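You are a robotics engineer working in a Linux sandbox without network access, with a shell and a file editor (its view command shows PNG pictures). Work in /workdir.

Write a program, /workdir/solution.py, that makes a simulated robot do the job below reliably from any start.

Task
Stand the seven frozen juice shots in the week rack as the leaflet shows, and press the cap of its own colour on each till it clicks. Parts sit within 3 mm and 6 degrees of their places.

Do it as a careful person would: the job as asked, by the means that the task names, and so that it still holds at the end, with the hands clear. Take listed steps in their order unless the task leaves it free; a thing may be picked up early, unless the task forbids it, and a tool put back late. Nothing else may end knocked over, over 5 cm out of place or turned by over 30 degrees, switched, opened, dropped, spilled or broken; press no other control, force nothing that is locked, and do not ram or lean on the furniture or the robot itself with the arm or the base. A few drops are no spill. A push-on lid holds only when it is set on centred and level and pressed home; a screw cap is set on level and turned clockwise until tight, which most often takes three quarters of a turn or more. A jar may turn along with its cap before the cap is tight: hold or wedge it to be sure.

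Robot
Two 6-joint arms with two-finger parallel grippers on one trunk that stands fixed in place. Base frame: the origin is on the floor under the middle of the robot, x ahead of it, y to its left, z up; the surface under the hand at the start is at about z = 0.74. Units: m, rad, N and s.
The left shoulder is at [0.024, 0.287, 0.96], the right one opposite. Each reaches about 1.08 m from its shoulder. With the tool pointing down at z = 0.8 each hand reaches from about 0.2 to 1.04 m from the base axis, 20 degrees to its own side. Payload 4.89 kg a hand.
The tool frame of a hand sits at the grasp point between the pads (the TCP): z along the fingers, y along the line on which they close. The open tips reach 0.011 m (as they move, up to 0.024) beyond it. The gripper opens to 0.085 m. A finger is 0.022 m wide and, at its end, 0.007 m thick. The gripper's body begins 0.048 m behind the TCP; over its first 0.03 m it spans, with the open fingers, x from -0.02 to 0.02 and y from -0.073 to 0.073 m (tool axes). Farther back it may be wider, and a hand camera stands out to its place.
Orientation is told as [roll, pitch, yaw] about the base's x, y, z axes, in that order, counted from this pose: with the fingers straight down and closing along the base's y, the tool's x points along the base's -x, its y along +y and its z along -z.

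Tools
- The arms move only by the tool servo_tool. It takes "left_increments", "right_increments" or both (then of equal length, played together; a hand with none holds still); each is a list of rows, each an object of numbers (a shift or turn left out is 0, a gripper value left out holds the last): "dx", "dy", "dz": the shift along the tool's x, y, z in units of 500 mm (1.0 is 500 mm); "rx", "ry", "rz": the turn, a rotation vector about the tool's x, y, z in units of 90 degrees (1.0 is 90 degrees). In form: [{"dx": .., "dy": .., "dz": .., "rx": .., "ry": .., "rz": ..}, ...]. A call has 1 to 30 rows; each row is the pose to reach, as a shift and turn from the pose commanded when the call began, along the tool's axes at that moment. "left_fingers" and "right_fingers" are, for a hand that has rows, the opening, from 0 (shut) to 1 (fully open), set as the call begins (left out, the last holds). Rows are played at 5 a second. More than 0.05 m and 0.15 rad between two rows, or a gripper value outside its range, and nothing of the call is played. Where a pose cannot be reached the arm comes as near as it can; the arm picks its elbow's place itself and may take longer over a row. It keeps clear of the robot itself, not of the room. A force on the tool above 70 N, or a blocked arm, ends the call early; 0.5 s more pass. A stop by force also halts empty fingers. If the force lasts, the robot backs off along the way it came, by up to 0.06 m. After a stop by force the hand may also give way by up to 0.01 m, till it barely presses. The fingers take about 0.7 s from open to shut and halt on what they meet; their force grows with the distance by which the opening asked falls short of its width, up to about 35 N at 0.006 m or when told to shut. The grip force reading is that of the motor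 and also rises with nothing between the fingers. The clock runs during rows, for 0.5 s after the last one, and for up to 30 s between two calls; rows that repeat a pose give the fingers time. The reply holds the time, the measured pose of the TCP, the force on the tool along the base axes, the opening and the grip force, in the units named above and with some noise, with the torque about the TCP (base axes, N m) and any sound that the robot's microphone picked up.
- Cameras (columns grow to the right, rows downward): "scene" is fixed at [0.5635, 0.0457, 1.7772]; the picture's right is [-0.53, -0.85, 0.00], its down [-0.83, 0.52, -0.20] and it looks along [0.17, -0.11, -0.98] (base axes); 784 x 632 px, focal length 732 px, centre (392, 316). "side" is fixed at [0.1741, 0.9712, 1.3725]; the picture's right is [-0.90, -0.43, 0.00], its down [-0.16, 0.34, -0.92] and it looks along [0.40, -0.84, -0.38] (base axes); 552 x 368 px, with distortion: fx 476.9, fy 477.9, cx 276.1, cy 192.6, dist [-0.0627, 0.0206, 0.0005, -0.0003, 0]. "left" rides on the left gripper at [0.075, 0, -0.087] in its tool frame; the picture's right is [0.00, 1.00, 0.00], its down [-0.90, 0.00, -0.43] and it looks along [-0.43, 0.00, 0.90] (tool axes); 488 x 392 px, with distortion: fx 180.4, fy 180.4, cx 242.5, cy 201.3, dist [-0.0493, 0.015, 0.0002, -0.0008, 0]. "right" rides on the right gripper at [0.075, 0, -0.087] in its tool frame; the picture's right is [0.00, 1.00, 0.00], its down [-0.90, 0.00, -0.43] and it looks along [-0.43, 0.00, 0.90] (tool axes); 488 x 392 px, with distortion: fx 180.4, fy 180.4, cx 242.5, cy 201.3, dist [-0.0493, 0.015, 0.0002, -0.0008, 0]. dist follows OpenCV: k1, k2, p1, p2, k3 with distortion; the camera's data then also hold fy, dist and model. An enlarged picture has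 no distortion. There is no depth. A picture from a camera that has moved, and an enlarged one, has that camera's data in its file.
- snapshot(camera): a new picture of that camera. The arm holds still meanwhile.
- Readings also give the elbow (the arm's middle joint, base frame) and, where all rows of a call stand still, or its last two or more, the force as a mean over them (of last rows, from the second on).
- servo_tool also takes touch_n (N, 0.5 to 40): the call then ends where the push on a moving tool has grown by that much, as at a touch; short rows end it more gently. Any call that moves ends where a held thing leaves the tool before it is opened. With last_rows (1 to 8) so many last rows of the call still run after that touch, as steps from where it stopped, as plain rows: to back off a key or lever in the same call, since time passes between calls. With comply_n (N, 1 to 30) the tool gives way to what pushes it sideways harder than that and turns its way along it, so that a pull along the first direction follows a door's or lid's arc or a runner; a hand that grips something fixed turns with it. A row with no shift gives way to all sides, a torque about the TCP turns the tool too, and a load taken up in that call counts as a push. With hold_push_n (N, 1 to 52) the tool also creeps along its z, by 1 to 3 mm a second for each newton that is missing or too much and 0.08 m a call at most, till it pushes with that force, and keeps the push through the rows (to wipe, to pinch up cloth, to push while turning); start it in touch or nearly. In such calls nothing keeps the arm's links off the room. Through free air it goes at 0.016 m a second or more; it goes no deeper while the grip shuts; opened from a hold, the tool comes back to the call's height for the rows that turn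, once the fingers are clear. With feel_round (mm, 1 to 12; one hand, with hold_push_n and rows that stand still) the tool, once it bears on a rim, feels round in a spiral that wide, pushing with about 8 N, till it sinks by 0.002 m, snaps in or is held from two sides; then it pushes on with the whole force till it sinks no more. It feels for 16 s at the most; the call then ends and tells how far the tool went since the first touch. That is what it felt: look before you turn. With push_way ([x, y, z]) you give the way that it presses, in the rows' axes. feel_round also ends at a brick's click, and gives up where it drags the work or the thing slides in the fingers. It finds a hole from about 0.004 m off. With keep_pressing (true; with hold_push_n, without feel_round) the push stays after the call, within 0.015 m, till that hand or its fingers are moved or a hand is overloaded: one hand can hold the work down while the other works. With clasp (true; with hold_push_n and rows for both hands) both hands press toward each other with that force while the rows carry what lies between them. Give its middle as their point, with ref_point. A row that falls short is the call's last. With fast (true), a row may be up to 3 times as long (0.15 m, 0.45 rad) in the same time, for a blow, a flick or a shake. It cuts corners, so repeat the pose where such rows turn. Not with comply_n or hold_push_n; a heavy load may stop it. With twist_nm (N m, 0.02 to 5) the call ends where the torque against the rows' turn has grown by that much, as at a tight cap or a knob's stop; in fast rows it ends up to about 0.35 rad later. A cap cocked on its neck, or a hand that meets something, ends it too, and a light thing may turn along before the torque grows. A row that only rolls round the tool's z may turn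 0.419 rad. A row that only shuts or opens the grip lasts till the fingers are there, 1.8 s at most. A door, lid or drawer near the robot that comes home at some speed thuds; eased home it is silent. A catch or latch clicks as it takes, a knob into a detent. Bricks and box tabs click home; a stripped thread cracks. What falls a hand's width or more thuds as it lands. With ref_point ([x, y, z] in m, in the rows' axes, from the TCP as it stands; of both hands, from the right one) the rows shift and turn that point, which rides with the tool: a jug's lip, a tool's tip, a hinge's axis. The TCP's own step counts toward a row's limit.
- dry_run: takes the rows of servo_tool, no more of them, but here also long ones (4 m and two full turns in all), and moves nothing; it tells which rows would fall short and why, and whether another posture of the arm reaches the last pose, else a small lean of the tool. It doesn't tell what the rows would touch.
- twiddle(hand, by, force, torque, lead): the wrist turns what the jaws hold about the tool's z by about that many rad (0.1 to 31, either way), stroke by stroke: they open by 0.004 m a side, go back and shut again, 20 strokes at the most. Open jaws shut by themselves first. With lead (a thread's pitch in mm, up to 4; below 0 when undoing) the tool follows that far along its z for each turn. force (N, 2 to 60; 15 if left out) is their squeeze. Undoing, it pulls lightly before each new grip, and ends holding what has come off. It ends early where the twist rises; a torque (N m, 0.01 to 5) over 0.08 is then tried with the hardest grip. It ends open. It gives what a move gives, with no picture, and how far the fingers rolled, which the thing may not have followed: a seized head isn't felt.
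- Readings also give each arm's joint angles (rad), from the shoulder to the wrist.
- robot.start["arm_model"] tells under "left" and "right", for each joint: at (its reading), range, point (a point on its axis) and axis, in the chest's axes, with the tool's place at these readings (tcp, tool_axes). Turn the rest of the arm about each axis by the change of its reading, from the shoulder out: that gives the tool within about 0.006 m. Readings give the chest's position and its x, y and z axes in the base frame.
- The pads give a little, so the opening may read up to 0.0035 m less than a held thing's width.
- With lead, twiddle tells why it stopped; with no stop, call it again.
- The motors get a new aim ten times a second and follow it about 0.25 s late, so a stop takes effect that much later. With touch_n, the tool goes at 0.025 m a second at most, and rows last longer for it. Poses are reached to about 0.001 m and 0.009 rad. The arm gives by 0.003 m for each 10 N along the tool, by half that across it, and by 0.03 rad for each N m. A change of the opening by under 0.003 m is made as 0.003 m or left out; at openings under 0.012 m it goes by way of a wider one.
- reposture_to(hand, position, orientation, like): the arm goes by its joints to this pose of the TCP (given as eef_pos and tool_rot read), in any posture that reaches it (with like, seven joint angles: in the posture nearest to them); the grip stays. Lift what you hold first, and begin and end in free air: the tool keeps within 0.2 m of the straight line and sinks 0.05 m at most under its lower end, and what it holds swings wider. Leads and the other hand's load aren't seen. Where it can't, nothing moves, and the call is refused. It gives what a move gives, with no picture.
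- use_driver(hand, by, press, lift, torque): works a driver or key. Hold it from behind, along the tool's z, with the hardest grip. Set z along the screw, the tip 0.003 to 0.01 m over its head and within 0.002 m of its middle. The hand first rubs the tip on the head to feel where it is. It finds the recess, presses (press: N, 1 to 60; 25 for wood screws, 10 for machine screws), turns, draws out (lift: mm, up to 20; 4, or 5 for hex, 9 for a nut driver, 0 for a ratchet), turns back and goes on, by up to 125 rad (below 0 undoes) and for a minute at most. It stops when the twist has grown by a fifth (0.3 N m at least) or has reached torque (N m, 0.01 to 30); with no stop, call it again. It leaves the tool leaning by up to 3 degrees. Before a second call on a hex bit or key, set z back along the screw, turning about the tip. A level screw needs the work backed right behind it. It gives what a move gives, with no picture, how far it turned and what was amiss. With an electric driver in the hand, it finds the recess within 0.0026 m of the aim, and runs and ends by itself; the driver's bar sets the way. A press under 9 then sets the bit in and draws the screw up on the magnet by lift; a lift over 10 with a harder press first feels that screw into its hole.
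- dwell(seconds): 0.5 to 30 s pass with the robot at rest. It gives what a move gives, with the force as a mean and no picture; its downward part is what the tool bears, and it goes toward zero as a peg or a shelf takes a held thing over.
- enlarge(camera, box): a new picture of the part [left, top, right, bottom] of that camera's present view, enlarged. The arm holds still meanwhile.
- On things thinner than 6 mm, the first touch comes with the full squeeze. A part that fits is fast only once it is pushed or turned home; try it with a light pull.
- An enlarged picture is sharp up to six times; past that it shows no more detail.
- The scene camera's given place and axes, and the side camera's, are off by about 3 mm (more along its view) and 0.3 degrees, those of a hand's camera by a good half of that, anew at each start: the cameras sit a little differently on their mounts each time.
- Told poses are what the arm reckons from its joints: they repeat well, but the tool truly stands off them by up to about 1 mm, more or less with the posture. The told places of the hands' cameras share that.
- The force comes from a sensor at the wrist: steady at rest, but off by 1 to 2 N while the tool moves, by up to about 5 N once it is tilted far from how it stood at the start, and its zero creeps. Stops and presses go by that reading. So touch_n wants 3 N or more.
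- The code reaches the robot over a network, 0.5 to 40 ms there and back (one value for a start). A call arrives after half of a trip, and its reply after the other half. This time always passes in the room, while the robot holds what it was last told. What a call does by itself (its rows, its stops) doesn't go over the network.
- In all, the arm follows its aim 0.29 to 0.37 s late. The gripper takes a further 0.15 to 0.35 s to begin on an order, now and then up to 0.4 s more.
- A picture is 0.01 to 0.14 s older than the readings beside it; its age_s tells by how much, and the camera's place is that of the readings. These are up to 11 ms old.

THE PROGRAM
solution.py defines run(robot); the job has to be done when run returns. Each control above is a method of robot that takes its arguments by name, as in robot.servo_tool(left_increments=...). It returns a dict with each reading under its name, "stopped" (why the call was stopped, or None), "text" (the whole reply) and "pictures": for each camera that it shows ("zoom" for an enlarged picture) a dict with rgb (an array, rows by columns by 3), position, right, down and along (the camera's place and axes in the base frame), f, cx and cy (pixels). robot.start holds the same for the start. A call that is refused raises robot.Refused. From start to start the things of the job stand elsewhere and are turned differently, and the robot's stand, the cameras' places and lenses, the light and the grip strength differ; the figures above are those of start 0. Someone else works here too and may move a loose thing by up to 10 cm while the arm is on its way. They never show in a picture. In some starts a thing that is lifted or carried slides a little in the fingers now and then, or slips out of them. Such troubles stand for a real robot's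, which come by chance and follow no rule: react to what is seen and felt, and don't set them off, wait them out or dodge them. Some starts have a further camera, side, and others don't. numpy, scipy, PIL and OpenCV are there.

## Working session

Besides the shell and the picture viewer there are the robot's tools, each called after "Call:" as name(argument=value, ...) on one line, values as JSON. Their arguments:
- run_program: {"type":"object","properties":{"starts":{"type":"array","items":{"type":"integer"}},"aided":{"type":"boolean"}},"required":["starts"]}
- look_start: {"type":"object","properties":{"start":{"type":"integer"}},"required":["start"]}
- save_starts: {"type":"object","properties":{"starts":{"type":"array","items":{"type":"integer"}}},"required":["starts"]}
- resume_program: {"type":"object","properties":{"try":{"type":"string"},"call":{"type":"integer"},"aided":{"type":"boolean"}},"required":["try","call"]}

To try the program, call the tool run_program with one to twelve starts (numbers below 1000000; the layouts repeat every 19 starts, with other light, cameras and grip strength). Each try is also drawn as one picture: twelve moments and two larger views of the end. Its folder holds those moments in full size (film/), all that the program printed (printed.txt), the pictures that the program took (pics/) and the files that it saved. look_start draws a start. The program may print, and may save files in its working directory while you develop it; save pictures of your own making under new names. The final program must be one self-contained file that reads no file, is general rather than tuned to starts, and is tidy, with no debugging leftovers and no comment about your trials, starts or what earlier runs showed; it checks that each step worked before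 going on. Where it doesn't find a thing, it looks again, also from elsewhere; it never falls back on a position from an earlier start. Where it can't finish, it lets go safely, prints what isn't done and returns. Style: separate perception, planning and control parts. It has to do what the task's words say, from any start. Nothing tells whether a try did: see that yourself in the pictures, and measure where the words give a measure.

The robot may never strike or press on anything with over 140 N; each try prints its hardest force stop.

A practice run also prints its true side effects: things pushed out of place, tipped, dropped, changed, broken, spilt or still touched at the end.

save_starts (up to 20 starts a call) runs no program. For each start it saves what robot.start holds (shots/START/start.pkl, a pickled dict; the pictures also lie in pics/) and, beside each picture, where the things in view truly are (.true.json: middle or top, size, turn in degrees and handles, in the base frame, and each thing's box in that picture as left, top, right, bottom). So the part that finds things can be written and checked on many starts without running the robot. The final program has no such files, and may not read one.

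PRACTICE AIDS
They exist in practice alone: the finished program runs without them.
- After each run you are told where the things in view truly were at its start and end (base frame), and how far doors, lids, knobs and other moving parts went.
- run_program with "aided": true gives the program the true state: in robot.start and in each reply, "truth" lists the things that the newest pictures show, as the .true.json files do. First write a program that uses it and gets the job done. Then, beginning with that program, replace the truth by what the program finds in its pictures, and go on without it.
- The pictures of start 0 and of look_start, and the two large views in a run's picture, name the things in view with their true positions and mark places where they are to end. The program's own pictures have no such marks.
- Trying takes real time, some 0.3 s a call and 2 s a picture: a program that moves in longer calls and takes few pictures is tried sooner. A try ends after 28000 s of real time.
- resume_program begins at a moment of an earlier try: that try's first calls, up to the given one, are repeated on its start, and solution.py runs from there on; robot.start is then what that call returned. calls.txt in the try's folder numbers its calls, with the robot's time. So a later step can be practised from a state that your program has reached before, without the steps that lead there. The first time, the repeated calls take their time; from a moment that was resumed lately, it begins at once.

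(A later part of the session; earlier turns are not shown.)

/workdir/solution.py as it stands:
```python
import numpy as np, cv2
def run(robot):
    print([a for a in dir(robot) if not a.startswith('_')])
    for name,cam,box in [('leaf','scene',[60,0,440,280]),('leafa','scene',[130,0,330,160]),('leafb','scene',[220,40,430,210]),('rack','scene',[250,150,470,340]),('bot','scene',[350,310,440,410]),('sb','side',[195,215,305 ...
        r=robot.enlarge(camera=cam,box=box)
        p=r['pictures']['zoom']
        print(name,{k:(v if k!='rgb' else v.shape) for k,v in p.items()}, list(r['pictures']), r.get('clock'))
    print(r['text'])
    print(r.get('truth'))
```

View /workdir/v/a.png

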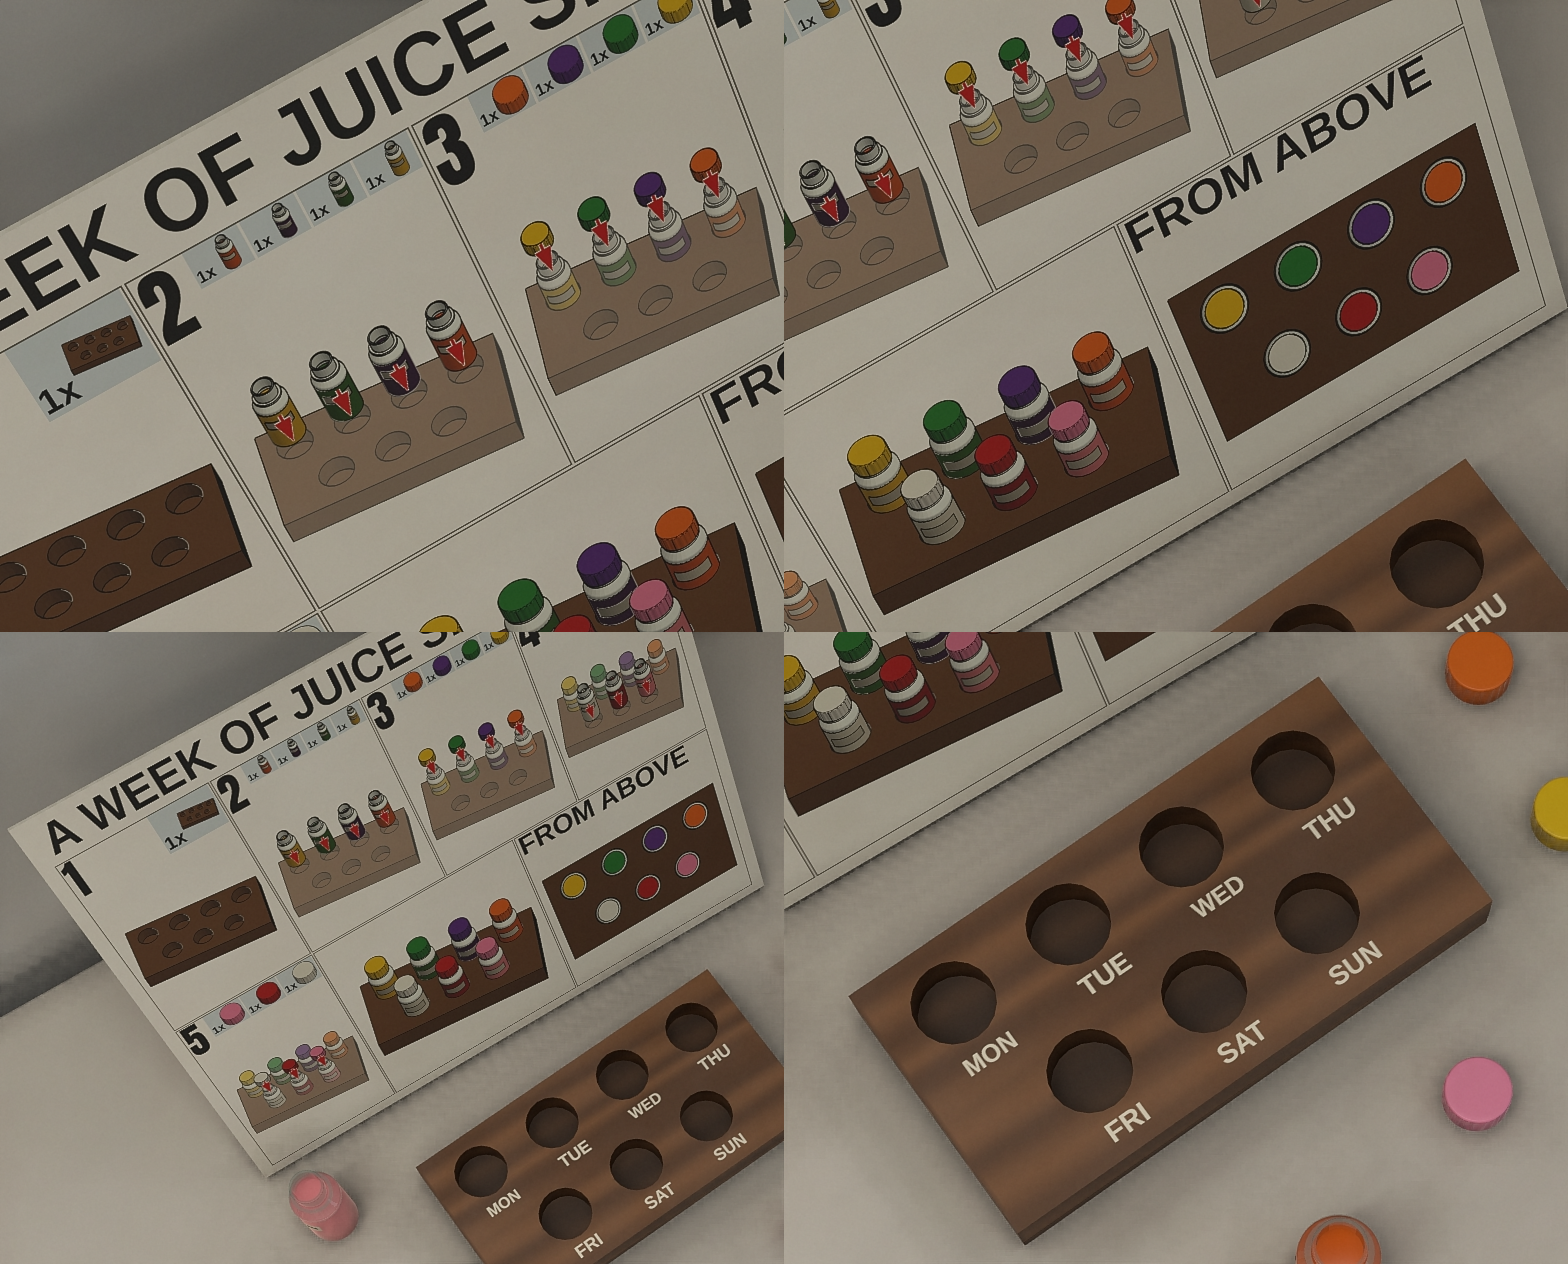

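View /workdir/v/b.png

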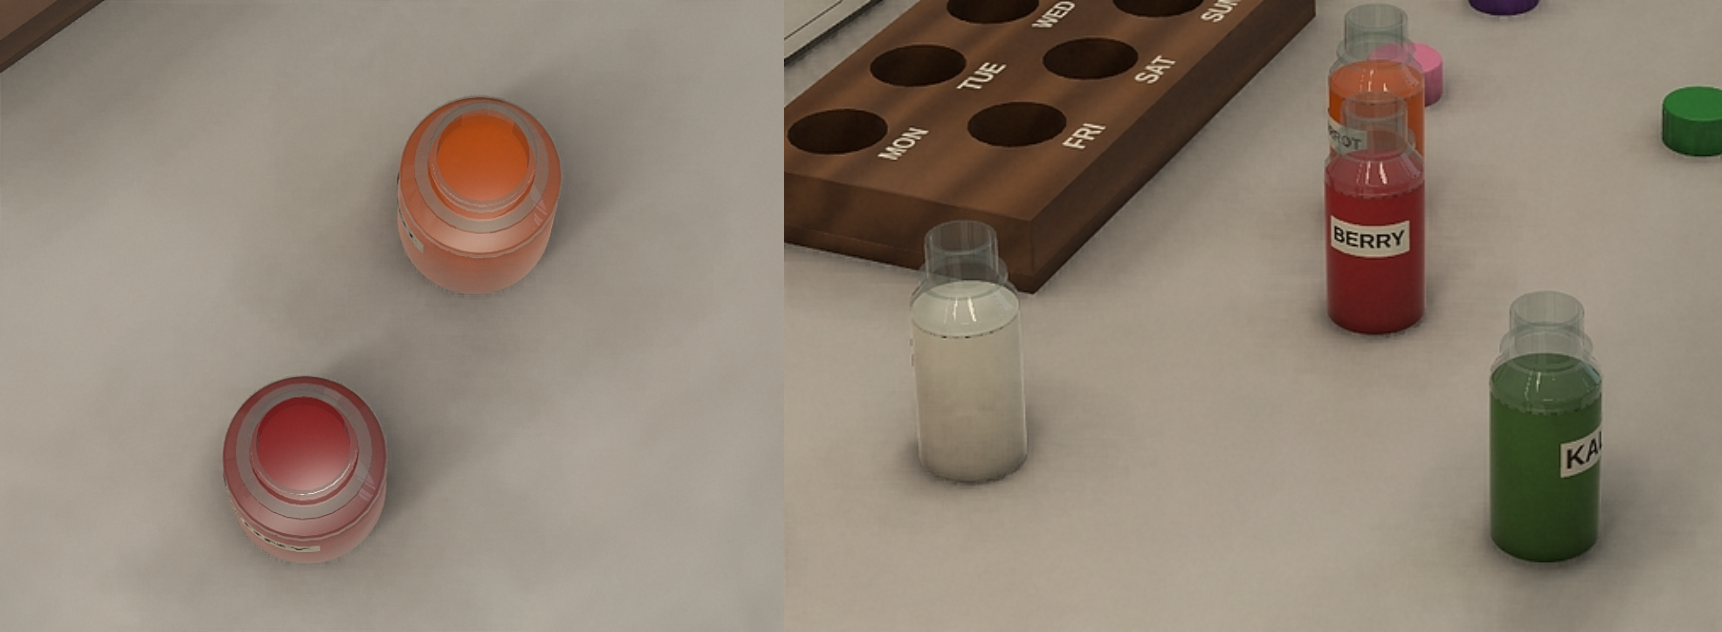

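```bash
cd /workdir; mkdir -p dev; cat > dev/base0.py <<'EOF'
import math, time, pickle
import numpy as np, cv2
from scipy.spatial.transform import Rotation as Rot
R0=np.diag([-1.,1.,-1.])
def Rof(yaw,tilt=0.): return Rot.from_euler('xyz',[0,-tilt,yaw]).as_matrix()@R0
class Arm:
    def __init__(s,robot,side):
        s.robot=robot;s.side=side;s.read(robot.start)
    def read(s,r):
        s.r=r
        s.p=np.array(r[s.side+'_eef_pos']);s.R=Rot.from_euler('xyz',r[s.side+'_tool_rot']).as_matrix()@R0
        s.w=r[s.side+'_grip_width'];s.F=np.array(r[s.side+'_wrist_force'])
    def show(s,tag):
        r=s.r;k=s.side
        extra=[l for l in r['text'].split('\n') if not l.startswith(('left_','right_','chest','clock'))]
        print(tag,r['clock'],r[k+'_eef_pos'],r[k+'_tool_rot'],'F',r[k+'_wrist_force'],'T',r[k+'_torque'],'w',r[k+'_grip_width'],r[k+'_grasp_force'],r['stopped'],extra,list(r.get('pictures',{})))
    def go(s,p=None,R=None,w=None,step=0.04,hold=0,**kw):
        p=s.p if p is None else np.array(p,float);R=s.R if R is None else R
        while True:
            d=s.R.T@(p-s.p);rv=Rot.from_matrix(s.R.T@R).as_rotvec()
            n=max(1,int(np.ceil(max(np.linalg.norm(d)/step,np.linalg.norm(rv)/0.14))))
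            fr=[(i+1)/n for i in range(n)]+[1]*hold
            rows=[dict(zip(('dx','dy','dz','rx','ry','rz'),map(float,np.r_[d*f/0.5,rv*f/(np.pi/2)]))) for f in fr[:30]]
            a={s.side+'_increments':rows}
            if w is not None:a[s.side+'_fingers']=w/0.085
            s.read(s.robot.servo_tool(**a,**kw))
            if len(fr)<=30 or s.r['stopped']:break
        return s.r
    def zoom(s,pt,rad):
        return zoom(s.robot,s.side,s.cam(),pt,rad)
    def cam(s):
        c=dict(s.robot.start['pictures'][s.side])
        c['position']=s.p+s.R@np.array([0.075,0,-0.087])
        c['right']=s.R@np.array([0,1,0]);c['down']=s.R@np.array([-.902,0,-.431]);c['along']=s.R@np.array([-.431,0,.902])
        return c
def zoom(robot,name,c,pt,rad):
    d=np.array(pt)-c['position'];z=d@c['along'];u=c['cx']+c['f']*(d@c['right'])/z;v=c['cy']+c['f']*(d@c['down'])/z
    h=c['f']*rad/z
    H,W=c['rgb'].shape[:2]
    return robot.enlarge(camera=name,box=[int(max(0,u-h*1.245)),int(max(0,v-h)),int(min(W,u+h*1.245)),int(min(H,v+h))])
def truth(r): return {t['name']:t for t in r.get('truth',[])}
EOF
cat > dev/fit_holes.py <<'EOF'
import cv2,json,numpy as np
d='runs/002_start0/pics/004_zoom'
c=json.load(open(d+'.json'));im=cv2.imread(d+'.png')
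def back(u,v,z):
    r=np.array(c['along'])+(u-c['cx'])/c['f']*np.array(c['right'])+(v-c['cy'])/c['f']*np.array(c['down'])
    return np.array(c['position'])+r*(z-c['position'][2])/r[2]
cor=np.array([back(u-784,v-632,0.77) for u,v in [(849,996),(1319,677),(1491,899),(1023,1232)]])
hol=np.array([back(u-784,v-632,0.77) for u,v in [(954,1002),(1068,924),(1181,847),(1293,770),(1089,1071),(1204,991),(1317,913)]])
m=cor.mean(0);ex=(cor[1]-cor[0]+cor[2]-cor[3]);ex/=np.linalg.norm(ex);ey=np.cross([0,0,1],ex)
print(m,np.degrees(np.arctan2(ex[1],ex[0])))
print(np.c_[(cor-m)@ex,(cor-m)@ey]);print(np.c_[(hol-m)@ex,(hol-m)@ey])
print(np.linalg.norm(back(911-784,1002-632,.77)-back(997-784,1002-632,.77)))
EOF
python3 dev/fit_holes.py
```

```text
[ 0.85453118 -0.08117188  0.77      ] -86.00637009949897
[[-0.12510503  0.06436419]
 [ 0.12467265  0.06336664]
 [ 0.12410797 -0.06336664]
 [-0.12367559 -0.06436419]]
[[-0.09016924  0.03557531]
 [-0.03049852  0.03537501]
 [ 0.02937381  0.03505618]
 [ 0.08970977  0.03499126]
 [-0.06093665 -0.0235746 ]
 [-0.00055709 -0.02370336]
 [ 0.05943358 -0.02405378]]
0.03693338305578318
```

```bash
cd /workdir; cat dev/base0.py > solution.py; cat >> solution.py <<'EOF'
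def run(robot):
    T=truth(robot.start)
    L=Arm(robot,'left');Rr=Arm(robot,'right')
    t0=time.time()
    Rr.go([0.45,-0.45,1.05]);Rr.show('park')
    b=np.array(T['coconut shot bottle']['centre'])
    L.go([b[0],b[1],0.95],Rof(0),w=0.05);L.show('above')
    print(time.time()-t0)
    L.go([b[0],b[1],0.87],Rof(0));L.show('above2')
    L.go([b[0],b[1],0.87],Rof(0));L.show('above2b')
    robot.snapshot(camera='left');L.zoom(b,0.06)
    L.go([b[0],b[1],0.812],Rof(0),step=0.02);L.show('down')
    L.go(w=0.0,hold=5);L.show('grip')
    r=robot.snapshot(camera='left');print(truth(r).get('coconut shot bottle'));L.zoom(b,0.06)
    robot.enlarge(camera='side',box=[170,200,260,290])
    L.go([b[0],b[1],0.92],Rof(0));L.show('up')
    r=robot.dwell(seconds=0.5);L.read(r);L.show('dwell')
    h=np.array([0.8249,-0.0248])
    L.go([h[0],h[1],0.92],Rof(0));L.show('over')
    L.go([h[0],h[1],0.853],Rof(0));L.show('over')
    L.go([h[0],h[1],0.853],Rof(0));L.show('over')
    r=robot.snapshot(camera='left');print(truth(r).get('coconut shot bottle'));L.zoom([h[0],h[1],0.79],0.06)
    L.go([h[0],h[1],0.812],Rof(0),step=0.005,touch_n=4);L.show('insert')
    r=robot.snapshot(camera='left');print(truth(r).get('coconut shot bottle'))
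    L.go(w=0.045,hold=4);L.show('open')
    L.go([h[0],h[1],0.90],Rof(0));L.show('up')
    r=robot.snapshot(camera='left');print(truth(r).get('coconut shot bottle'));L.zoom([h[0],h[1],0.81],0.04)
    L.go([0.5,0.35,1.05],Rof(0));L.show('park')
    c=np.array(T['white bottle cap']['centre'])
    Rr.go([c[0],c[1],0.81],Rof(0),w=0.05);Rr.show('above');Rr.go([c[0],c[1],0.81],Rof(0));Rr.show('above')
    robot.snapshot(camera='right');Rr.zoom(c,0.035)
    Rr.go([c[0],c[1],0.766],Rof(0),step=0.01,touch_n=4);Rr.show('down')
    Rr.go(w=0.0,hold=5);Rr.show('grip')
    Rr.go([c[0],c[1],0.90],Rof(0));Rr.show('up')
    r=robot.snapshot(camera='right');print(truth(r).get('white bottle cap'));Rr.zoom(Rr.p-[0,0,0.015],0.035)
    Rr.go([h[0],h[1],0.90],Rof(0));Rr.show('over')
    Rr.go([h[0],h[1],0.87],Rof(0));Rr.show('over')
    Rr.go([h[0],h[1],0.87],Rof(0));Rr.show('over')
    r=robot.snapshot(camera='right');print(truth(r).get('white bottle cap'),truth(r).get('coconut shot bottle'));Rr.zoom(Rr.p-[0,0,0.03],0.045)
    print(time.time()-t0)
EOF
```

```text
(no output)
```

Call:
run_program(starts=[0], aided=true)

```text
start 0: the program ran to its end; ended at 40 s after 39 calls; force stops 0; side effects: shot coconut cap is still touched; picture: runs/003_start0/film.png
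truly, at the start (base frame, m): week rack middle [0.853, -0.083, 0.755], turned -86.0 degrees; ginger shot bottle middle [0.871, 0.202, 0.781], turned -126.0 degrees; kale shot bottle middle [0.556, 0.098, 0.781], turned -90.0 degrees; beet shot bottle middle [0.809, 0.238, 0.781], turned 179.0 degrees; carrot shot bottle middle [0.697, -0.068, 0.781], turned 145.0 degrees; coconut shot bottle middle [0.744, 0.137, 0.781], turned 68.0 degrees; berry shot bottle middle [0.666, -0.004, 0.781], turned -162.0 degrees; melon shot bottle middle [0.918, 0.114, 0.781], turned -171.0 degrees; yellow bottle cap middle [0.819, -0.267, 0.748], turned 35.0 degrees; green bottle cap middle [0.612, -0.176, 0.748], turned 57.0 degrees; purple bottle cap middle [0.733, -0.259, 0.748], turned -4.0 degrees; orange bottle cap middle [0.898, -0.272, 0.748], turned -6.0 degrees; white bottle cap middle [0.538, -0.17, 0.748], turned 129.0 degrees; red bottle cap middle [0.871, -0.327, 0.748], turned -95.0 degrees; pink bottle cap middle [0.733, -0.163, 0.748], turned -74.0 degrees; hopper middle [0.715, 0.39, 0.766], turned -90.0 degrees
truly, at the end (base frame, m): week rack middle [0.853, -0.083, 0.755], turned -86.0 degrees; ginger shot bottle middle [0.871, 0.202, 0.781], turned -126.0 degrees; kale shot bottle middle [0.556, 0.098, 0.781], turned -90.0 degrees; beet shot bottle middle [0.809, 0.238, 0.781], turned 179.0 degrees; carrot shot bottle middle [0.697, -0.068, 0.781], turned 145.0 degrees; coconut shot bottle middle [0.826, -0.025, 0.789], turned 68.0 degrees; berry shot bottle middle [0.666, -0.004, 0.781], turned -162.0 degrees; melon shot bottle middle [0.918, 0.114, 0.781], turned -171.0 degrees; yellow bottle cap middle [0.819, -0.267, 0.748], turned 35.0 degrees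; green bottle cap middle [0.612, -0.176, 0.748], turned 57.0 degrees; purple bottle cap middle [0.733, -0.259, 0.748], turned -4.0 degrees; orange bottle cap middle [0.898, -0.272, 0.748], turned -6.0 degrees; white bottle cap middle [0.825, -0.025, 0.852], turned 129.0 degrees; red bottle cap middle [0.871, -0.327, 0.748], turned -95.0 degrees; pink bottle cap middle [0.733, -0.163, 0.748], turned -74.0 degrees; leaflet middle [1.064, -0.07, 0.873], turned -90.0 degrees
's z of: [3.316, -2.618]"] []
up 21.9 [0.8248, -0.0247, 0.8998] [0.0, 0.0, 0.0] F [-1.0, 0.0, 0.1] T [-0.01, -0.15, -0.02] w 0.0449 0.1 None ["left joints allow a turn about the tool's z of: [3.316, -2.618]"] []
{'name': 'coconut shot bottle', 'centre': [0.826, -0.025, 0.789], 'size': [0.035, 0.035, 0.082], 'yaw': 68.0, 'tilt': 0, 'foot_top_z': [0.748, 0.83]}
park 25.4 [0.4998, 0.3499, 1.0497] [0.0, 0.0, 0.0] F [0.3, 0.2, -0.3] T [-0.04, 0.02, -0.01] w 0.0449 0.0 None ["left joints allow a turn about the tool's z of: [2.793, -3.142]"] []
above 28.3 [0.5372, -0.1705, 0.8083] [-0.005, 0.003, 0.0] F [0.0, -0.5, -0.2] T [0.05, 0.01, 0.0] w 0.0504 0.0 None ["right joints allow a turn about the tool's z of: [2.793, -3.142]"] []
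above 29.2 [0.5381, -0.1704, 0.8105] [0.002, -0.002, 0.0] F [-0.1, -0.4, 0.2] T [0.04, -0.02, 0.01] w 0.0504 0.1 None ["right joints allow a turn about the tool's z of: [2.793, -3.142]"] []
down 31.8 [0.538, -0.1701, 0.7658] [0.002, -0.002, 0.0] F [-0.3, -0.4, 0.1] T [0.05, -0.04, 0.0] w 0.0501 0.1 None ["right joints allow a turn about the tool's z of: [2.793, -3.142]"] []
grip 34.3 [0.5379, -0.17, 0.7657] [0.002, -0.002, 0.0] F [-0.1, -0.1, 0.1] T [-0.01, -0.01, 0.0] w 0.0293 35.1 None ["right joints allow a turn about the tool's z of: [2.793, -3.142]"] []
up 35.8 [0.538, -0.1699, 0.9002] [0.0, 0.0, 0.0] F [-0.4, -0.8, -0.5] T [0.09, -0.03, 0.0] w 0.0293 34.9 None ["right joints allow a turn about the tool's z of: [2.793, -3.142]"] []
{'name': 'white bottle cap', 'centre': [0.538, -0.17, 0.883], 'size': [0.03, 0.03, 0.016], 'yaw': 129.0, 'tilt': 0, 'foot_top_z': [0.875, 0.891]}
over 38.4 [0.8254, -0.0239, 0.8993] [-0.005, 0.0, 0.0] F [0.0, -0.5, 0.0] T [0.05, -0.02, 0.01] w 0.0293 35.2 None ["right joints allow a turn about the tool's z of: [2.618, -3.316]"] []
over 39.3 [0.825, -0.0248, 0.87] [0.002, -0.002, 0.0] F [0.3, -0.2, 0.0] T [0.02, 0.03, 0.01] w 0.0293 35.1 None ["right joints allow a turn about the tool's z of: [2.618, -3.316]"] []
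over 40.2 [0.8249, -0.025, 0.8699] [0.002, -0.002, 0.0] F [-0.1, -0.4, 0.2] T [0.06, -0.02, 0.01] w 0.0293 34.2 None ["right joints allow a turn about the tool's z of: [2.618, -3.316]"] []
{'name': 'white bottle cap', 'centre': [0.825, -0.025, 0.852], 'size': [0.03, 0.03, 0.016], 'yaw': 129.0, 'tilt': 0, 'foot_top_z': [0.844, 0.86]} {'name': 'coconut shot bottle', 'centre': [0.826, -0.025, 0.789], 'size': [0.035, 0.035, 0.082], 'yaw': 68.0, 'tilt': 0, 'foot_top_z': [0.748, 0.83]}
49.94902181625366
```

```bash
cd /workdir; sed -i "s/'chest','clock'))/'chest','clock','left joints','right joints'))/" dev/base0.py; sed 's/\[".* joints allow.*//' runs/003_start0/printed.txt | head -24 | cut -c1-250; ls runs/003_start0/pics/*.png
cat > dev/mont.py <<'EOF'
import sys,cv2,numpy as np
def mont(files,out,cols=3,w=488):
    ims=[cv2.imread(f) if isinstance(f,str) else f for f in files]
    h=int(w*392/488)
    ims=[cv2.resize(i,(w,h),interpolation=cv2.INTER_AREA) for i in ims]
    for f,i in zip(files,ims):
        if isinstance(f,str): cv2.putText(i,f.split('/')[-1][:-4],(3,14),0,0.45,(0,255,255),1)
    while len(ims)%cols: ims.append(ims[0]*0)
    cv2.imwrite(out,np.vstack([np.hstack(ims[i:i+cols]) for i in range(0,len(ims),cols)]))
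if __name__=='__main__':
    mont(sys.argv[4:],sys.argv[1],int(sys.argv[2]),int(sys.argv[3]))
EOF
python3 dev/mont.py v/a.png 4 440 $(ls runs/003_start0/pics/*.png | tail -n +5)
```

```text
park 2.2 [0.4502, -0.45, 1.0503] [0.004, -0.002, 0.0] F [0.0, -0.1, 0.0] T [0.0, 0.0, 0.0] w 0.0852 0.0 None 
above 4.1 [0.7441, 0.1369, 0.9495] [0.0, 0.002, 0.0] F [-0.3, 0.0, 0.5] T [-0.03, -0.07, 0.01] w 0.0504 0.1 None 
2.662353038787842
above2 5.2 [0.7439, 0.1378, 0.8709] [0.0, -0.002, 0.0] F [-0.5, -0.4, 0.6] T [0.05, -0.09, 0.02] w 0.0504 0.2 None 
above2b 6.1 [0.7442, 0.1362, 0.8698] [0.0, -0.002, 0.0] F [-0.3, -0.4, -0.4] T [0.04, -0.05, 0.01] w 0.0504 0.1 None 
down 7.5 [0.7433, 0.1368, 0.812] [0.0, 0.002, 0.0] F [-0.4, 0.6, 0.5] T [-0.09, -0.07, 0.02] w 0.0504 0.1 None 
grip 9.8 [0.7434, 0.1368, 0.8118] [0.0, 0.0, 0.0] F [-0.3, 0.4, 0.8] T [-0.02, -0.06, 0.01] w 0.0348 34.6 None 
{'name': 'coconut shot bottle', 'centre': [0.744, 0.137, 0.781], 'size': [0.035, 0.035, 0.082], 'yaw': 68.0, 'tilt': 0, 'foot_top_z': [0.74, 0.822]}
up 11.2 [0.7442, 0.1374, 0.9198] [0.0, 0.002, 0.0] F [-0.1, 0.2, -1.0] T [-0.04, -0.02, -0.01] w 0.0348 34.3 None 
dwell 12.2 [0.7443, 0.1373, 0.9197] [0.0, 0.0, 0.0] F [0.1, -0.1, -1.0] T [-0.01, 0.01, -0.01] w 0.0348 35.4 None [] []
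over 13.9 [0.825, -0.025, 0.9199] [0.0, 0.002, 0.0] F [-0.2, 0.4, -0.3] T [-0.08, -0.04, 0.01] w 0.0348 34.6 None 
over 15.0 [0.8254, -0.025, 0.8538] [0.0, 0.0, 0.0] F [-0.1, -0.1, -0.2] T [0.0, -0.03, 0.02] w 0.0348 34.6 None 
over 15.9 [0.8242, -0.0244, 0.852] [0.0, 0.0, 0.0] F [0.4, 0.0, -1.0] T [-0.02, 0.04, -0.01] w 0.0348 34.6 None 
{'name': 'coconut shot bottle', 'centre': [0.825, -0.024, 0.821], 'size': [0.035, 0.035, 0.082], 'yaw': 68.0, 'tilt': 0, 'foot_top_z': [0.78, 0.862]}
insert 18.5 [0.8252, -0.0251, 0.8199] [0.0, 0.0, 0.0] F [-0.1, -0.2, 0.7] T [0.02, -0.03, 0.01] w 0.0348 35.0 stopped in row 9 (left hand): the force on the tool changed by as much as was asked; the commanded pose now lies on the row's line, as far a
{'name': 'coconut shot bottle', 'centre': [0.826, -0.024, 0.789], 'size': [0.035, 0.035, 0.082], 'yaw': 68.0, 'tilt': 0, 'foot_top_z': [0.748, 0.83]}
open 20.6 [0.8252, -0.0251, 0.8199] [0.0, 0.0, 0.0] F [-0.2, 0.2, 0.6] T [-0.04, -0.05, 0.01] w 0.0449 0.1 None 
up 21.9 [0.8248, -0.0247, 0.8998] [0.0, 0.0, 0.0] F [-1.0, 0.0, 0.1] T [-0.01, -0.15, -0.02] w 0.0449 0.1 None 
{'name': 'coconut shot bottle', 'centre': [0.826, -0.025, 0.789], 'size': [0.035, 0.035, 0.082], 'yaw': 68.0, 'tilt': 0, 'foot_top_z': [0.748, 0.83]}
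park 25.4 [0.4998, 0.3499, 1.0497] [0.0, 0.0, 0.0] F [0.3, 0.2, -0.3] T [-0.04, 0.02, -0.01] w 0.0449 0.0 None 
above 28.3 [0.5372, -0.1705, 0.8083] [-0.005, 0.003, 0.0] F [0.0, -0.5, -0.2] T [0.05, 0.01, 0.0] w 0.0504 0.0 None 
above 29.2 [0.5381, -0.1704, 0.8105] [0.002, -0.002, 0.0] F [-0.1, -0.4, 0.2] T [0.04, -0.02, 0.01] w 0.0504 0.1 None 
down 31.8 [0.538, -0.1701, 0.7658] [0.002, -0.002, 0.0] F [-0.3, -0.4, 0.1] T [0.05, -0.04, 0.0] w 0.0501 0.1 None 
grip 34.3 [0.5379, -0.17, 0.7657] [0.002, -0.002, 0.0] F [-0.1, -0.1, 0.1] T [-0.01, -0.01, 0.0] w 0.0293 35.1 None 
runs/003_start0/pics/000_left.png
runs/003_start0/pics/000_right.png
runs/003_start0/pics/000_scene.png
runs/003_start0/pics/000_side.png
runs/003_start0/pics/006_left.png
runs/003_start0/pics/007_zoom.png
runs/003_start0/pics/010_left.png
runs/003_start0/pics/011_zoom.png
runs/003_start0/pics/012_zoom.png
runs/003_start0/pics/019_left.png
runs/003_start0/pics/020_zoom.png
runs/003_start0/pics/023_left.png
runs/003_start0/pics/026_left.png
runs/003_start0/pics/027_zoom.png
runs/003_start0/pics/032_right.png
runs/003_start0/pics/033_zoom.png
runs/003_start0/pics/038_right.png
runs/003_start0/pics/039_zoom.png
runs/003_start0/pics/044_right.png
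runs/003_start0/pics/045_zoom.png
```

View /workdir/v/a.png

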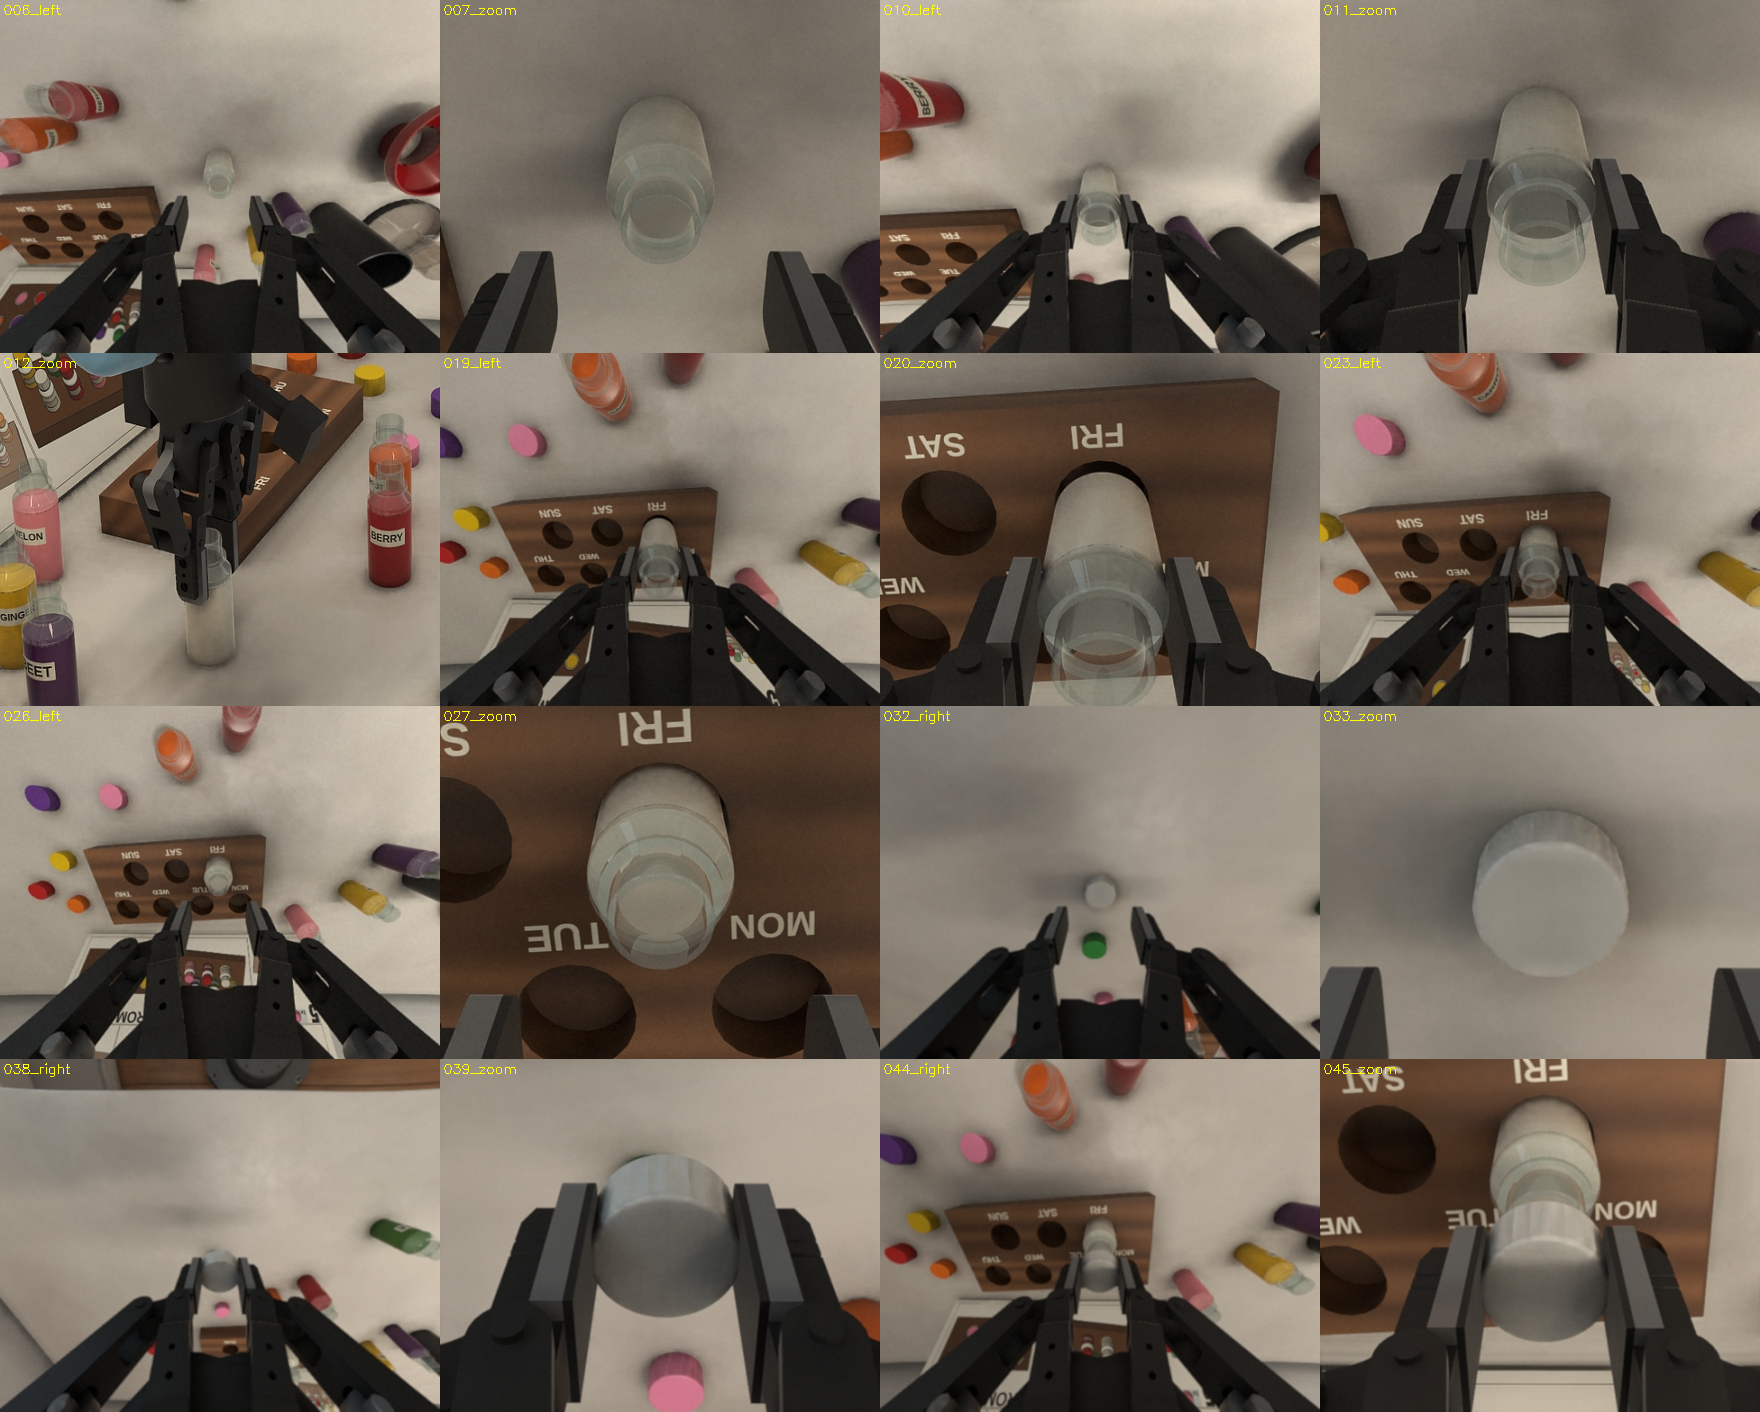

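```bash
cd /workdir; grep insert runs/003_start0/printed.txt; tail -5 runs/003_start0/calls.txt; cat dev/base0.py > solution.py; cat >> solution.py <<'EOF'
def run(robot):
    r=robot.dwell(seconds=0.5);robot.start.update(r) if 0 else None
    class S: pass
    A=Arm.__new__(Arm);A.robot=robot;A.side='right';A.read(r);A.show('start')
    def rel(dx=0,dy=0,dz=0,n=1,hold=0,**kw):
        rows=[dict(dx=-dx*2*(i+1)/n,dy=dy*2*(i+1)/n,dz=-dz*2*(i+1)/n) for i in range(n)]
        rows+=rows[-1:]*hold
        A.read(robot.servo_tool(right_increments=rows,**kw))
        print((dx,dy,dz),A.r['right_eef_pos'],A.r['right_tool_rot'],A.r['right_joint angles'],A.r['right_wrist_force'],A.r['right_torque'],A.r['right_grip_width'],A.r['clock'],A.r['stopped'],[l for l in A.r['text'].split('\n') if not l.startswith(('left','right','chest','clock','stopped'))])
    for i in range(2): rel()
    for i in range(8): rel(dx=0.0002)
    for i in range(8): rel(dx=-0.0002)
    rel(dx=0.0007)
    rel(dz=-0.045,n=15,touch_n=4)
    def t():
        T=truth(robot.snapshot(camera='right'));print([(T[k]['centre'],T[k]['tilt']) for k in ('white bottle cap','coconut shot bottle')])
    t()
    for i in range(10):
        rel(dz=-0.001,hold=2)
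    t()
    robot.enlarge(camera='side',box=[195,190,255,250])
    A.go(w=0.04,hold=4);A.show('open')
    rel(dz=0.05,n=3)
    t()
    robot.enlarge(camera='side',box=[195,190,255,250])
EOF
```

```text
insert 18.5 [0.8252, -0.0251, 0.8199] [0.0, 0.0, 0.0] F [-0.1, -0.2, 0.7] T [0.02, -0.03, 0.01] w 0.0348 35.0 stopped in row 9 (left hand): the force on the tool changed by as much as was asked; the commanded pose now lies on the row's line, as far along as the tool got ["left joints allow a turn about the tool's z of: [3.316, -2.618]", "stopped in row 9 (left hand): the force on the tool changed by as much as was asked; the commanded pose now lies on the row's line, as far along as the tool got"] []
35 38.4 s servo_tool
36 39.3 s servo_tool
37 40.2 s servo_tool
38 40.2 s snapshot
39 40.3 s enlarge
```

Call:
resume_program(try="003_start0", call=39, aided=true)

```text
start 0: the program ran to its end; ended at 79 s after 38 calls; force stops 0; side effects: none; picture: runs/004_start0/film.png
truly, at the start (base frame, m): week rack middle [0.853, -0.083, 0.755], turned -86.0 degrees; ginger shot bottle middle [0.871, 0.202, 0.781], turned -126.0 degrees; kale shot bottle middle [0.556, 0.098, 0.781], turned -90.0 degrees; beet shot bottle middle [0.809, 0.238, 0.781], turned 179.0 degrees; carrot shot bottle middle [0.697, -0.068, 0.781], turned 145.0 degrees; coconut shot bottle middle [0.744, 0.137, 0.781], turned 68.0 degrees; berry shot bottle middle [0.666, -0.004, 0.781], turned -162.0 degrees; melon shot bottle middle [0.918, 0.114, 0.781], turned -171.0 degrees; yellow bottle cap middle [0.819, -0.267, 0.748], turned 35.0 degrees; green bottle cap middle [0.612, -0.176, 0.748], turned 57.0 degrees; purple bottle cap middle [0.733, -0.259, 0.748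], turned -4.0 degrees; orange bottle cap middle [0.898, -0.272, 0.748], turned -6.0 degrees; white bottle cap middle [0.538, -0.17, 0.748], turned 129.0 degrees; red bottle cap middle [0.871, -0.327, 0.748], turned -95.0 degrees; pink bottle cap middle [0.733, -0.163, 0.748], turned -74.0 degrees; hopper middle [0.715, 0.39, 0.766], turned -90.0 degrees
truly, at the end (base frame, m): week rack middle [0.853, -0.083, 0.755], turned -86.0 degrees; ginger shot bottle middle [0.871, 0.202, 0.781], turned -126.0 degrees; kale shot bottle middle [0.556, 0.098, 0.781], turned -90.0 degrees; beet shot bottle middle [0.809, 0.238, 0.781], turned 179.0 degrees; carrot shot bottle middle [0.697, -0.068, 0.781], turned 145.0 degrees; coconut shot bottle middle [0.826, -0.025, 0.789], turned 68.0 degrees; berry shot bottle middle [0.666, -0.004, 0.781], turned -162.0 degrees; melon shot bottle middle [0.918, 0.114, 0.781], turned -171.0 degrees; yellow bottle cap middle [0.819, -0.267, 0.748], turned 35.0 degrees; green bottle cap middle [0.612, -0.176, 0.748], turned 57.0 degrees; purple bottle cap middle [0.733, -0.259, 0.748], turned -4.0 degrees; orange bottle cap middle [0.898, -0.272, 0.748], turned -6.0 degrees; white bottle cap middle [0.826, -0.025, 0.825], turned 129.0 degrees; red bottle cap middle [0.871, -0.327, 0.748], turned -95.0 degrees; pink bottle cap middle [0.733, -0.163, 0.748], turned -74.0 degrees; leaflet middle [1.064, -0.07, 0.873], turned -90.0 degrees
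, -0.4, 0.0] [0.06, 0.01, 0.0] 0.0293 58.6 None []
(0, 0, -0.045) [0.8257, -0.025, 0.8439] [0.002, -0.002, 0.0] [0.319, 1.047, 0.0, 0.747, 1.798, 1.569, 0.319] [0.4, -0.5, 1.2] [0.12, 0.01, 0.01] 0.0293 61.4 stopped in row 11 (right hand): the force on the tool changed by as much as was asked; the commanded pose now lies on the row's line, as far along as the tool got []
[([0.826, -0.025, 0.826], 0), ([0.826, -0.025, 0.789], 0)]
(0, 0, -0.001) [0.8257, -0.025, 0.8439] [0.002, -0.002, 0.0] [0.319, 1.047, 0.0, 0.747, 1.798, 1.569, 0.319] [0.1, -0.5, 2.6] [0.1, -0.02, 0.01] 0.0293 62.7 None []
(0, 0, -0.001) [0.8256, -0.0252, 0.8439] [0.003, 0.003, 0.0] [0.319, 1.051, 0.0, 0.74, 1.789, 1.567, 0.318] [0.5, 0.2, 4.5] [0.14, -0.11, 0.01] 0.0293 64.0 None []
(0, 0, -0.001) [0.8258, -0.025, 0.8438] [0.003, 0.003, 0.0] [0.319, 1.051, 0.0, 0.738, 1.787, 1.567, 0.319] [0.4, -0.7, 6.1] [0.15, 0.01, 0.01] 0.0293 65.3 None []
(0, 0, -0.001) [0.8259, -0.025, 0.8438] [0.003, 0.003, 0.0] [0.319, 1.052, 0.0, 0.737, 1.787, 1.567, 0.319] [-0.3, -0.9, 7.9] [0.13, 0.0, 0.02] 0.0293 66.6 None []
(0, 0, -0.001) [0.8258, -0.0253, 0.8437] [0.003, 0.002, 0.0] [0.318, 1.051, 0.0, 0.742, 1.791, 1.566, 0.318] [0.1, 0.3, 9.7] [0.1, -0.05, 0.01] 0.0293 67.9 None []
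(0, 0, -0.001) [0.8262, -0.025, 0.8437] [0.003, 0.002, 0.0] [0.319, 1.052, 0.0, 0.737, 1.789, 1.567, 0.319] [-0.6, -0.6, 11.5] [0.05, 0.03, 0.02] 0.0293 69.2 None []
(0, 0, -0.001) [0.8262, -0.0253, 0.8436] [0.004, 0.0, 0.0] [0.318, 1.051, 0.0, 0.74, 1.792, 1.567, 0.318] [-0.6, 0.2, 12.4] [0.06, -0.06, 0.01] 0.0293 70.6 None []
(0, 0, -0.001) [0.8259, -0.0252, 0.8436] [0.004, -0.002, 0.0] [0.319, 1.049, 0.0, 0.745, 1.796, 1.567, 0.319] [0.4, -0.6, 14.5] [0.09, -0.06, 0.02] 0.0293 71.9 None []
(0, 0, -0.001) [0.8264, -0.025, 0.8437] [0.004, 0.0, 0.0] [0.319, 1.052, 0.0, 0.737, 1.791, 1.567, 0.319] [-1.5, -1.4, 16.5] [0.11, -0.02, 0.01] 0.0293 73.2 None []
(0, 0, -0.001) [0.826, -0.0246, 0.8428] [0.004, -0.002, 0.0] [0.319, 1.051, 0.0, 0.744, 1.796, 1.567, 0.319] [0.0, -0.5, 15.9] [0.07, -0.06, 0.01] 0.0293 74.5 None ['heard: snap']
[([0.826, -0.025, 0.825], 0), ([0.826, -0.025, 0.789], 0)]
open 77.3 [0.8261, -0.0246, 0.8418] [0.004, -0.002, 0.0] F [-0.1, 0.0, 0.6] T [-0.01, -0.02, 0.0] w 0.04 0.0 None [] []
(0, 0, 0.05) [0.8255, -0.0255, 0.8835] [-0.003, 0.003, 0.0] [0.319, 1.026, 0.0, 0.682, 1.705, 1.573, 0.319] [0.0, -0.1, -0.2] [0.01, -0.01, -0.03] 0.04 78.6 None []
[([0.826, -0.025, 0.825], 0), ([0.826, -0.025, 0.789], 0)]
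```

```bash
cd /workdir; head -20 runs/004_start0/printed.txt | cut -c1-150;python3 dev/mont.py v/a.png 2 552 $(ls runs/004_start0/pics/*zoom.png | tail -n 2)
```

```text
start 41.3 [0.8247, -0.025, 0.8698] [0.002, -0.002, 0.0] F [-0.1, -0.2, 0.3] T [0.01, -0.01, 0.02] w 0.0293 34.9 None [] []
(0, 0, 0) [0.8247, -0.0249, 0.8698] [0.002, -0.002, 0.0] [0.319, 1.026, 0.0, 0.721, 1.749, 1.569, 0.319] [-0.2, -0.2, 0.5] [0.01, -0.03, 0.01] 0.0293 
(0, 0, 0) [0.8247, -0.025, 0.8698] [0.002, -0.002, 0.0] [0.319, 1.026, 0.0, 0.721, 1.749, 1.569, 0.319] [0.1, -0.2, 0.1] [0.02, 0.01, 0.01] 0.0293 43.
(0.0002, 0, 0) [0.8247, -0.0249, 0.8698] [0.002, -0.002, 0.0] [0.319, 1.026, 0.0, 0.721, 1.749, 1.569, 0.319] [0.1, -0.3, 0.3] [0.03, 0.01, 0.01] 0.02
(0.0002, 0, 0) [0.8256, -0.0254, 0.8697] [0.002, -0.002, 0.0] [0.319, 1.028, 0.0, 0.717, 1.747, 1.569, 0.319] [0.0, -0.1, 0.0] [0.02, -0.01, -0.01] 0.
(0.0002, 0, 0) [0.8256, -0.0253, 0.8698] [0.002, -0.002, 0.0] [0.319, 1.028, 0.0, 0.717, 1.747, 1.569, 0.319] [0.2, -0.4, -0.2] [0.06, 0.01, -0.01] 0.
(0.0002, 0, 0) [0.8257, -0.0254, 0.8698] [0.002, -0.002, 0.0] [0.319, 1.028, 0.0, 0.717, 1.747, 1.569, 0.319] [-0.1, -0.3, -0.1] [0.04, -0.02, -0.01] 
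(0.0002, 0, 0) [0.8256, -0.0254, 0.8698] [0.002, -0.002, 0.0] [0.319, 1.028, 0.0, 0.717, 1.747, 1.569, 0.319] [-0.1, 0.1, 0.0] [-0.02, -0.03, -0.01] 0
(0.0002, 0, 0) [0.8256, -0.0254, 0.8697] [0.002, -0.002, 0.0] [0.319, 1.028, 0.0, 0.717, 1.747, 1.569, 0.319] [-0.2, 0.1, 0.5] [0.0, -0.03, -0.01] 0.0
(0.0002, 0, 0) [0.8256, -0.0254, 0.8698] [0.002, -0.002, 0.0] [0.319, 1.028, 0.0, 0.717, 1.747, 1.569, 0.319] [-0.2, -0.3, 0.2] [0.03, -0.03, -0.01] 0
(0.0002, 0, 0) [0.8264, -0.0253, 0.8696] [0.002, -0.002, 0.0] [0.319, 1.031, 0.0, 0.71, 1.744, 1.569, 0.319] [-0.1, -0.5, -0.2] [0.06, -0.02, 0.01] 0.
(-0.0002, 0, 0) [0.8263, -0.0253, 0.8698] [0.002, -0.002, 0.0] [0.319, 1.031, 0.0, 0.71, 1.744, 1.569, 0.319] [-0.3, -0.2, -0.3] [0.04, -0.06, 0.01] 0
(-0.0002, 0, 0) [0.8263, -0.0253, 0.8698] [0.002, -0.002, 0.0] [0.319, 1.031, 0.0, 0.71, 1.744, 1.569, 0.319] [-0.4, -0.4, 0.4] [0.07, -0.06, -0.01] 0
(-0.0002, 0, 0) [0.8263, -0.0253, 0.8698] [0.002, -0.002, 0.0] [0.319, 1.031, 0.0, 0.71, 1.744, 1.569, 0.319] [-0.5, -0.3, 0.0] [0.04, -0.08, 0.0] 0.0
(-0.0002, 0, 0) [0.8263, -0.0253, 0.8698] [0.002, -0.002, 0.0] [0.319, 1.031, 0.0, 0.71, 1.744, 1.569, 0.319] [-0.1, -0.2, 0.1] [0.03, -0.02, 0.0] 0.0
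(-0.0002, 0, 0) [0.8254, -0.0254, 0.8695] [0.002, -0.002, 0.0] [0.319, 1.028, 0.0, 0.717, 1.747, 1.569, 0.319] [-0.2, -0.3, -0.1] [0.04, -0.04, 0.02] 
(-0.0002, 0, 0) [0.8255, -0.0254, 0.8694] [0.002, -0.002, 0.0] [0.319, 1.028, 0.0, 0.717, 1.747, 1.569, 0.319] [0.2, -0.4, 0.2] [0.06, 0.02, -0.01] 0.
(-0.0002, 0, 0) [0.8255, -0.0254, 0.8695] [0.002, -0.002, 0.0] [0.319, 1.028, 0.0, 0.717, 1.747, 1.569, 0.319] [-0.3, -0.1, 0.0] [-0.01, -0.06, 0.0] 0
(-0.0002, 0, 0) [0.8255, -0.0254, 0.8694] [0.002, -0.002, 0.0] [0.319, 1.028, 0.0, 0.717, 1.747, 1.569, 0.319] [0.3, -0.3, -0.1] [0.03, 0.04, 0.0] 0.0
(0.0007, 0, 0) [0.8255, -0.0254, 0.8694] [0.002, -0.002, 0.0] [0.319, 1.028, 0.0, 0.717, 1.747, 1.569, 0.319] [0.1, -0.4, 0.0] [0.06, 0.01, 0.0] 0.029
```

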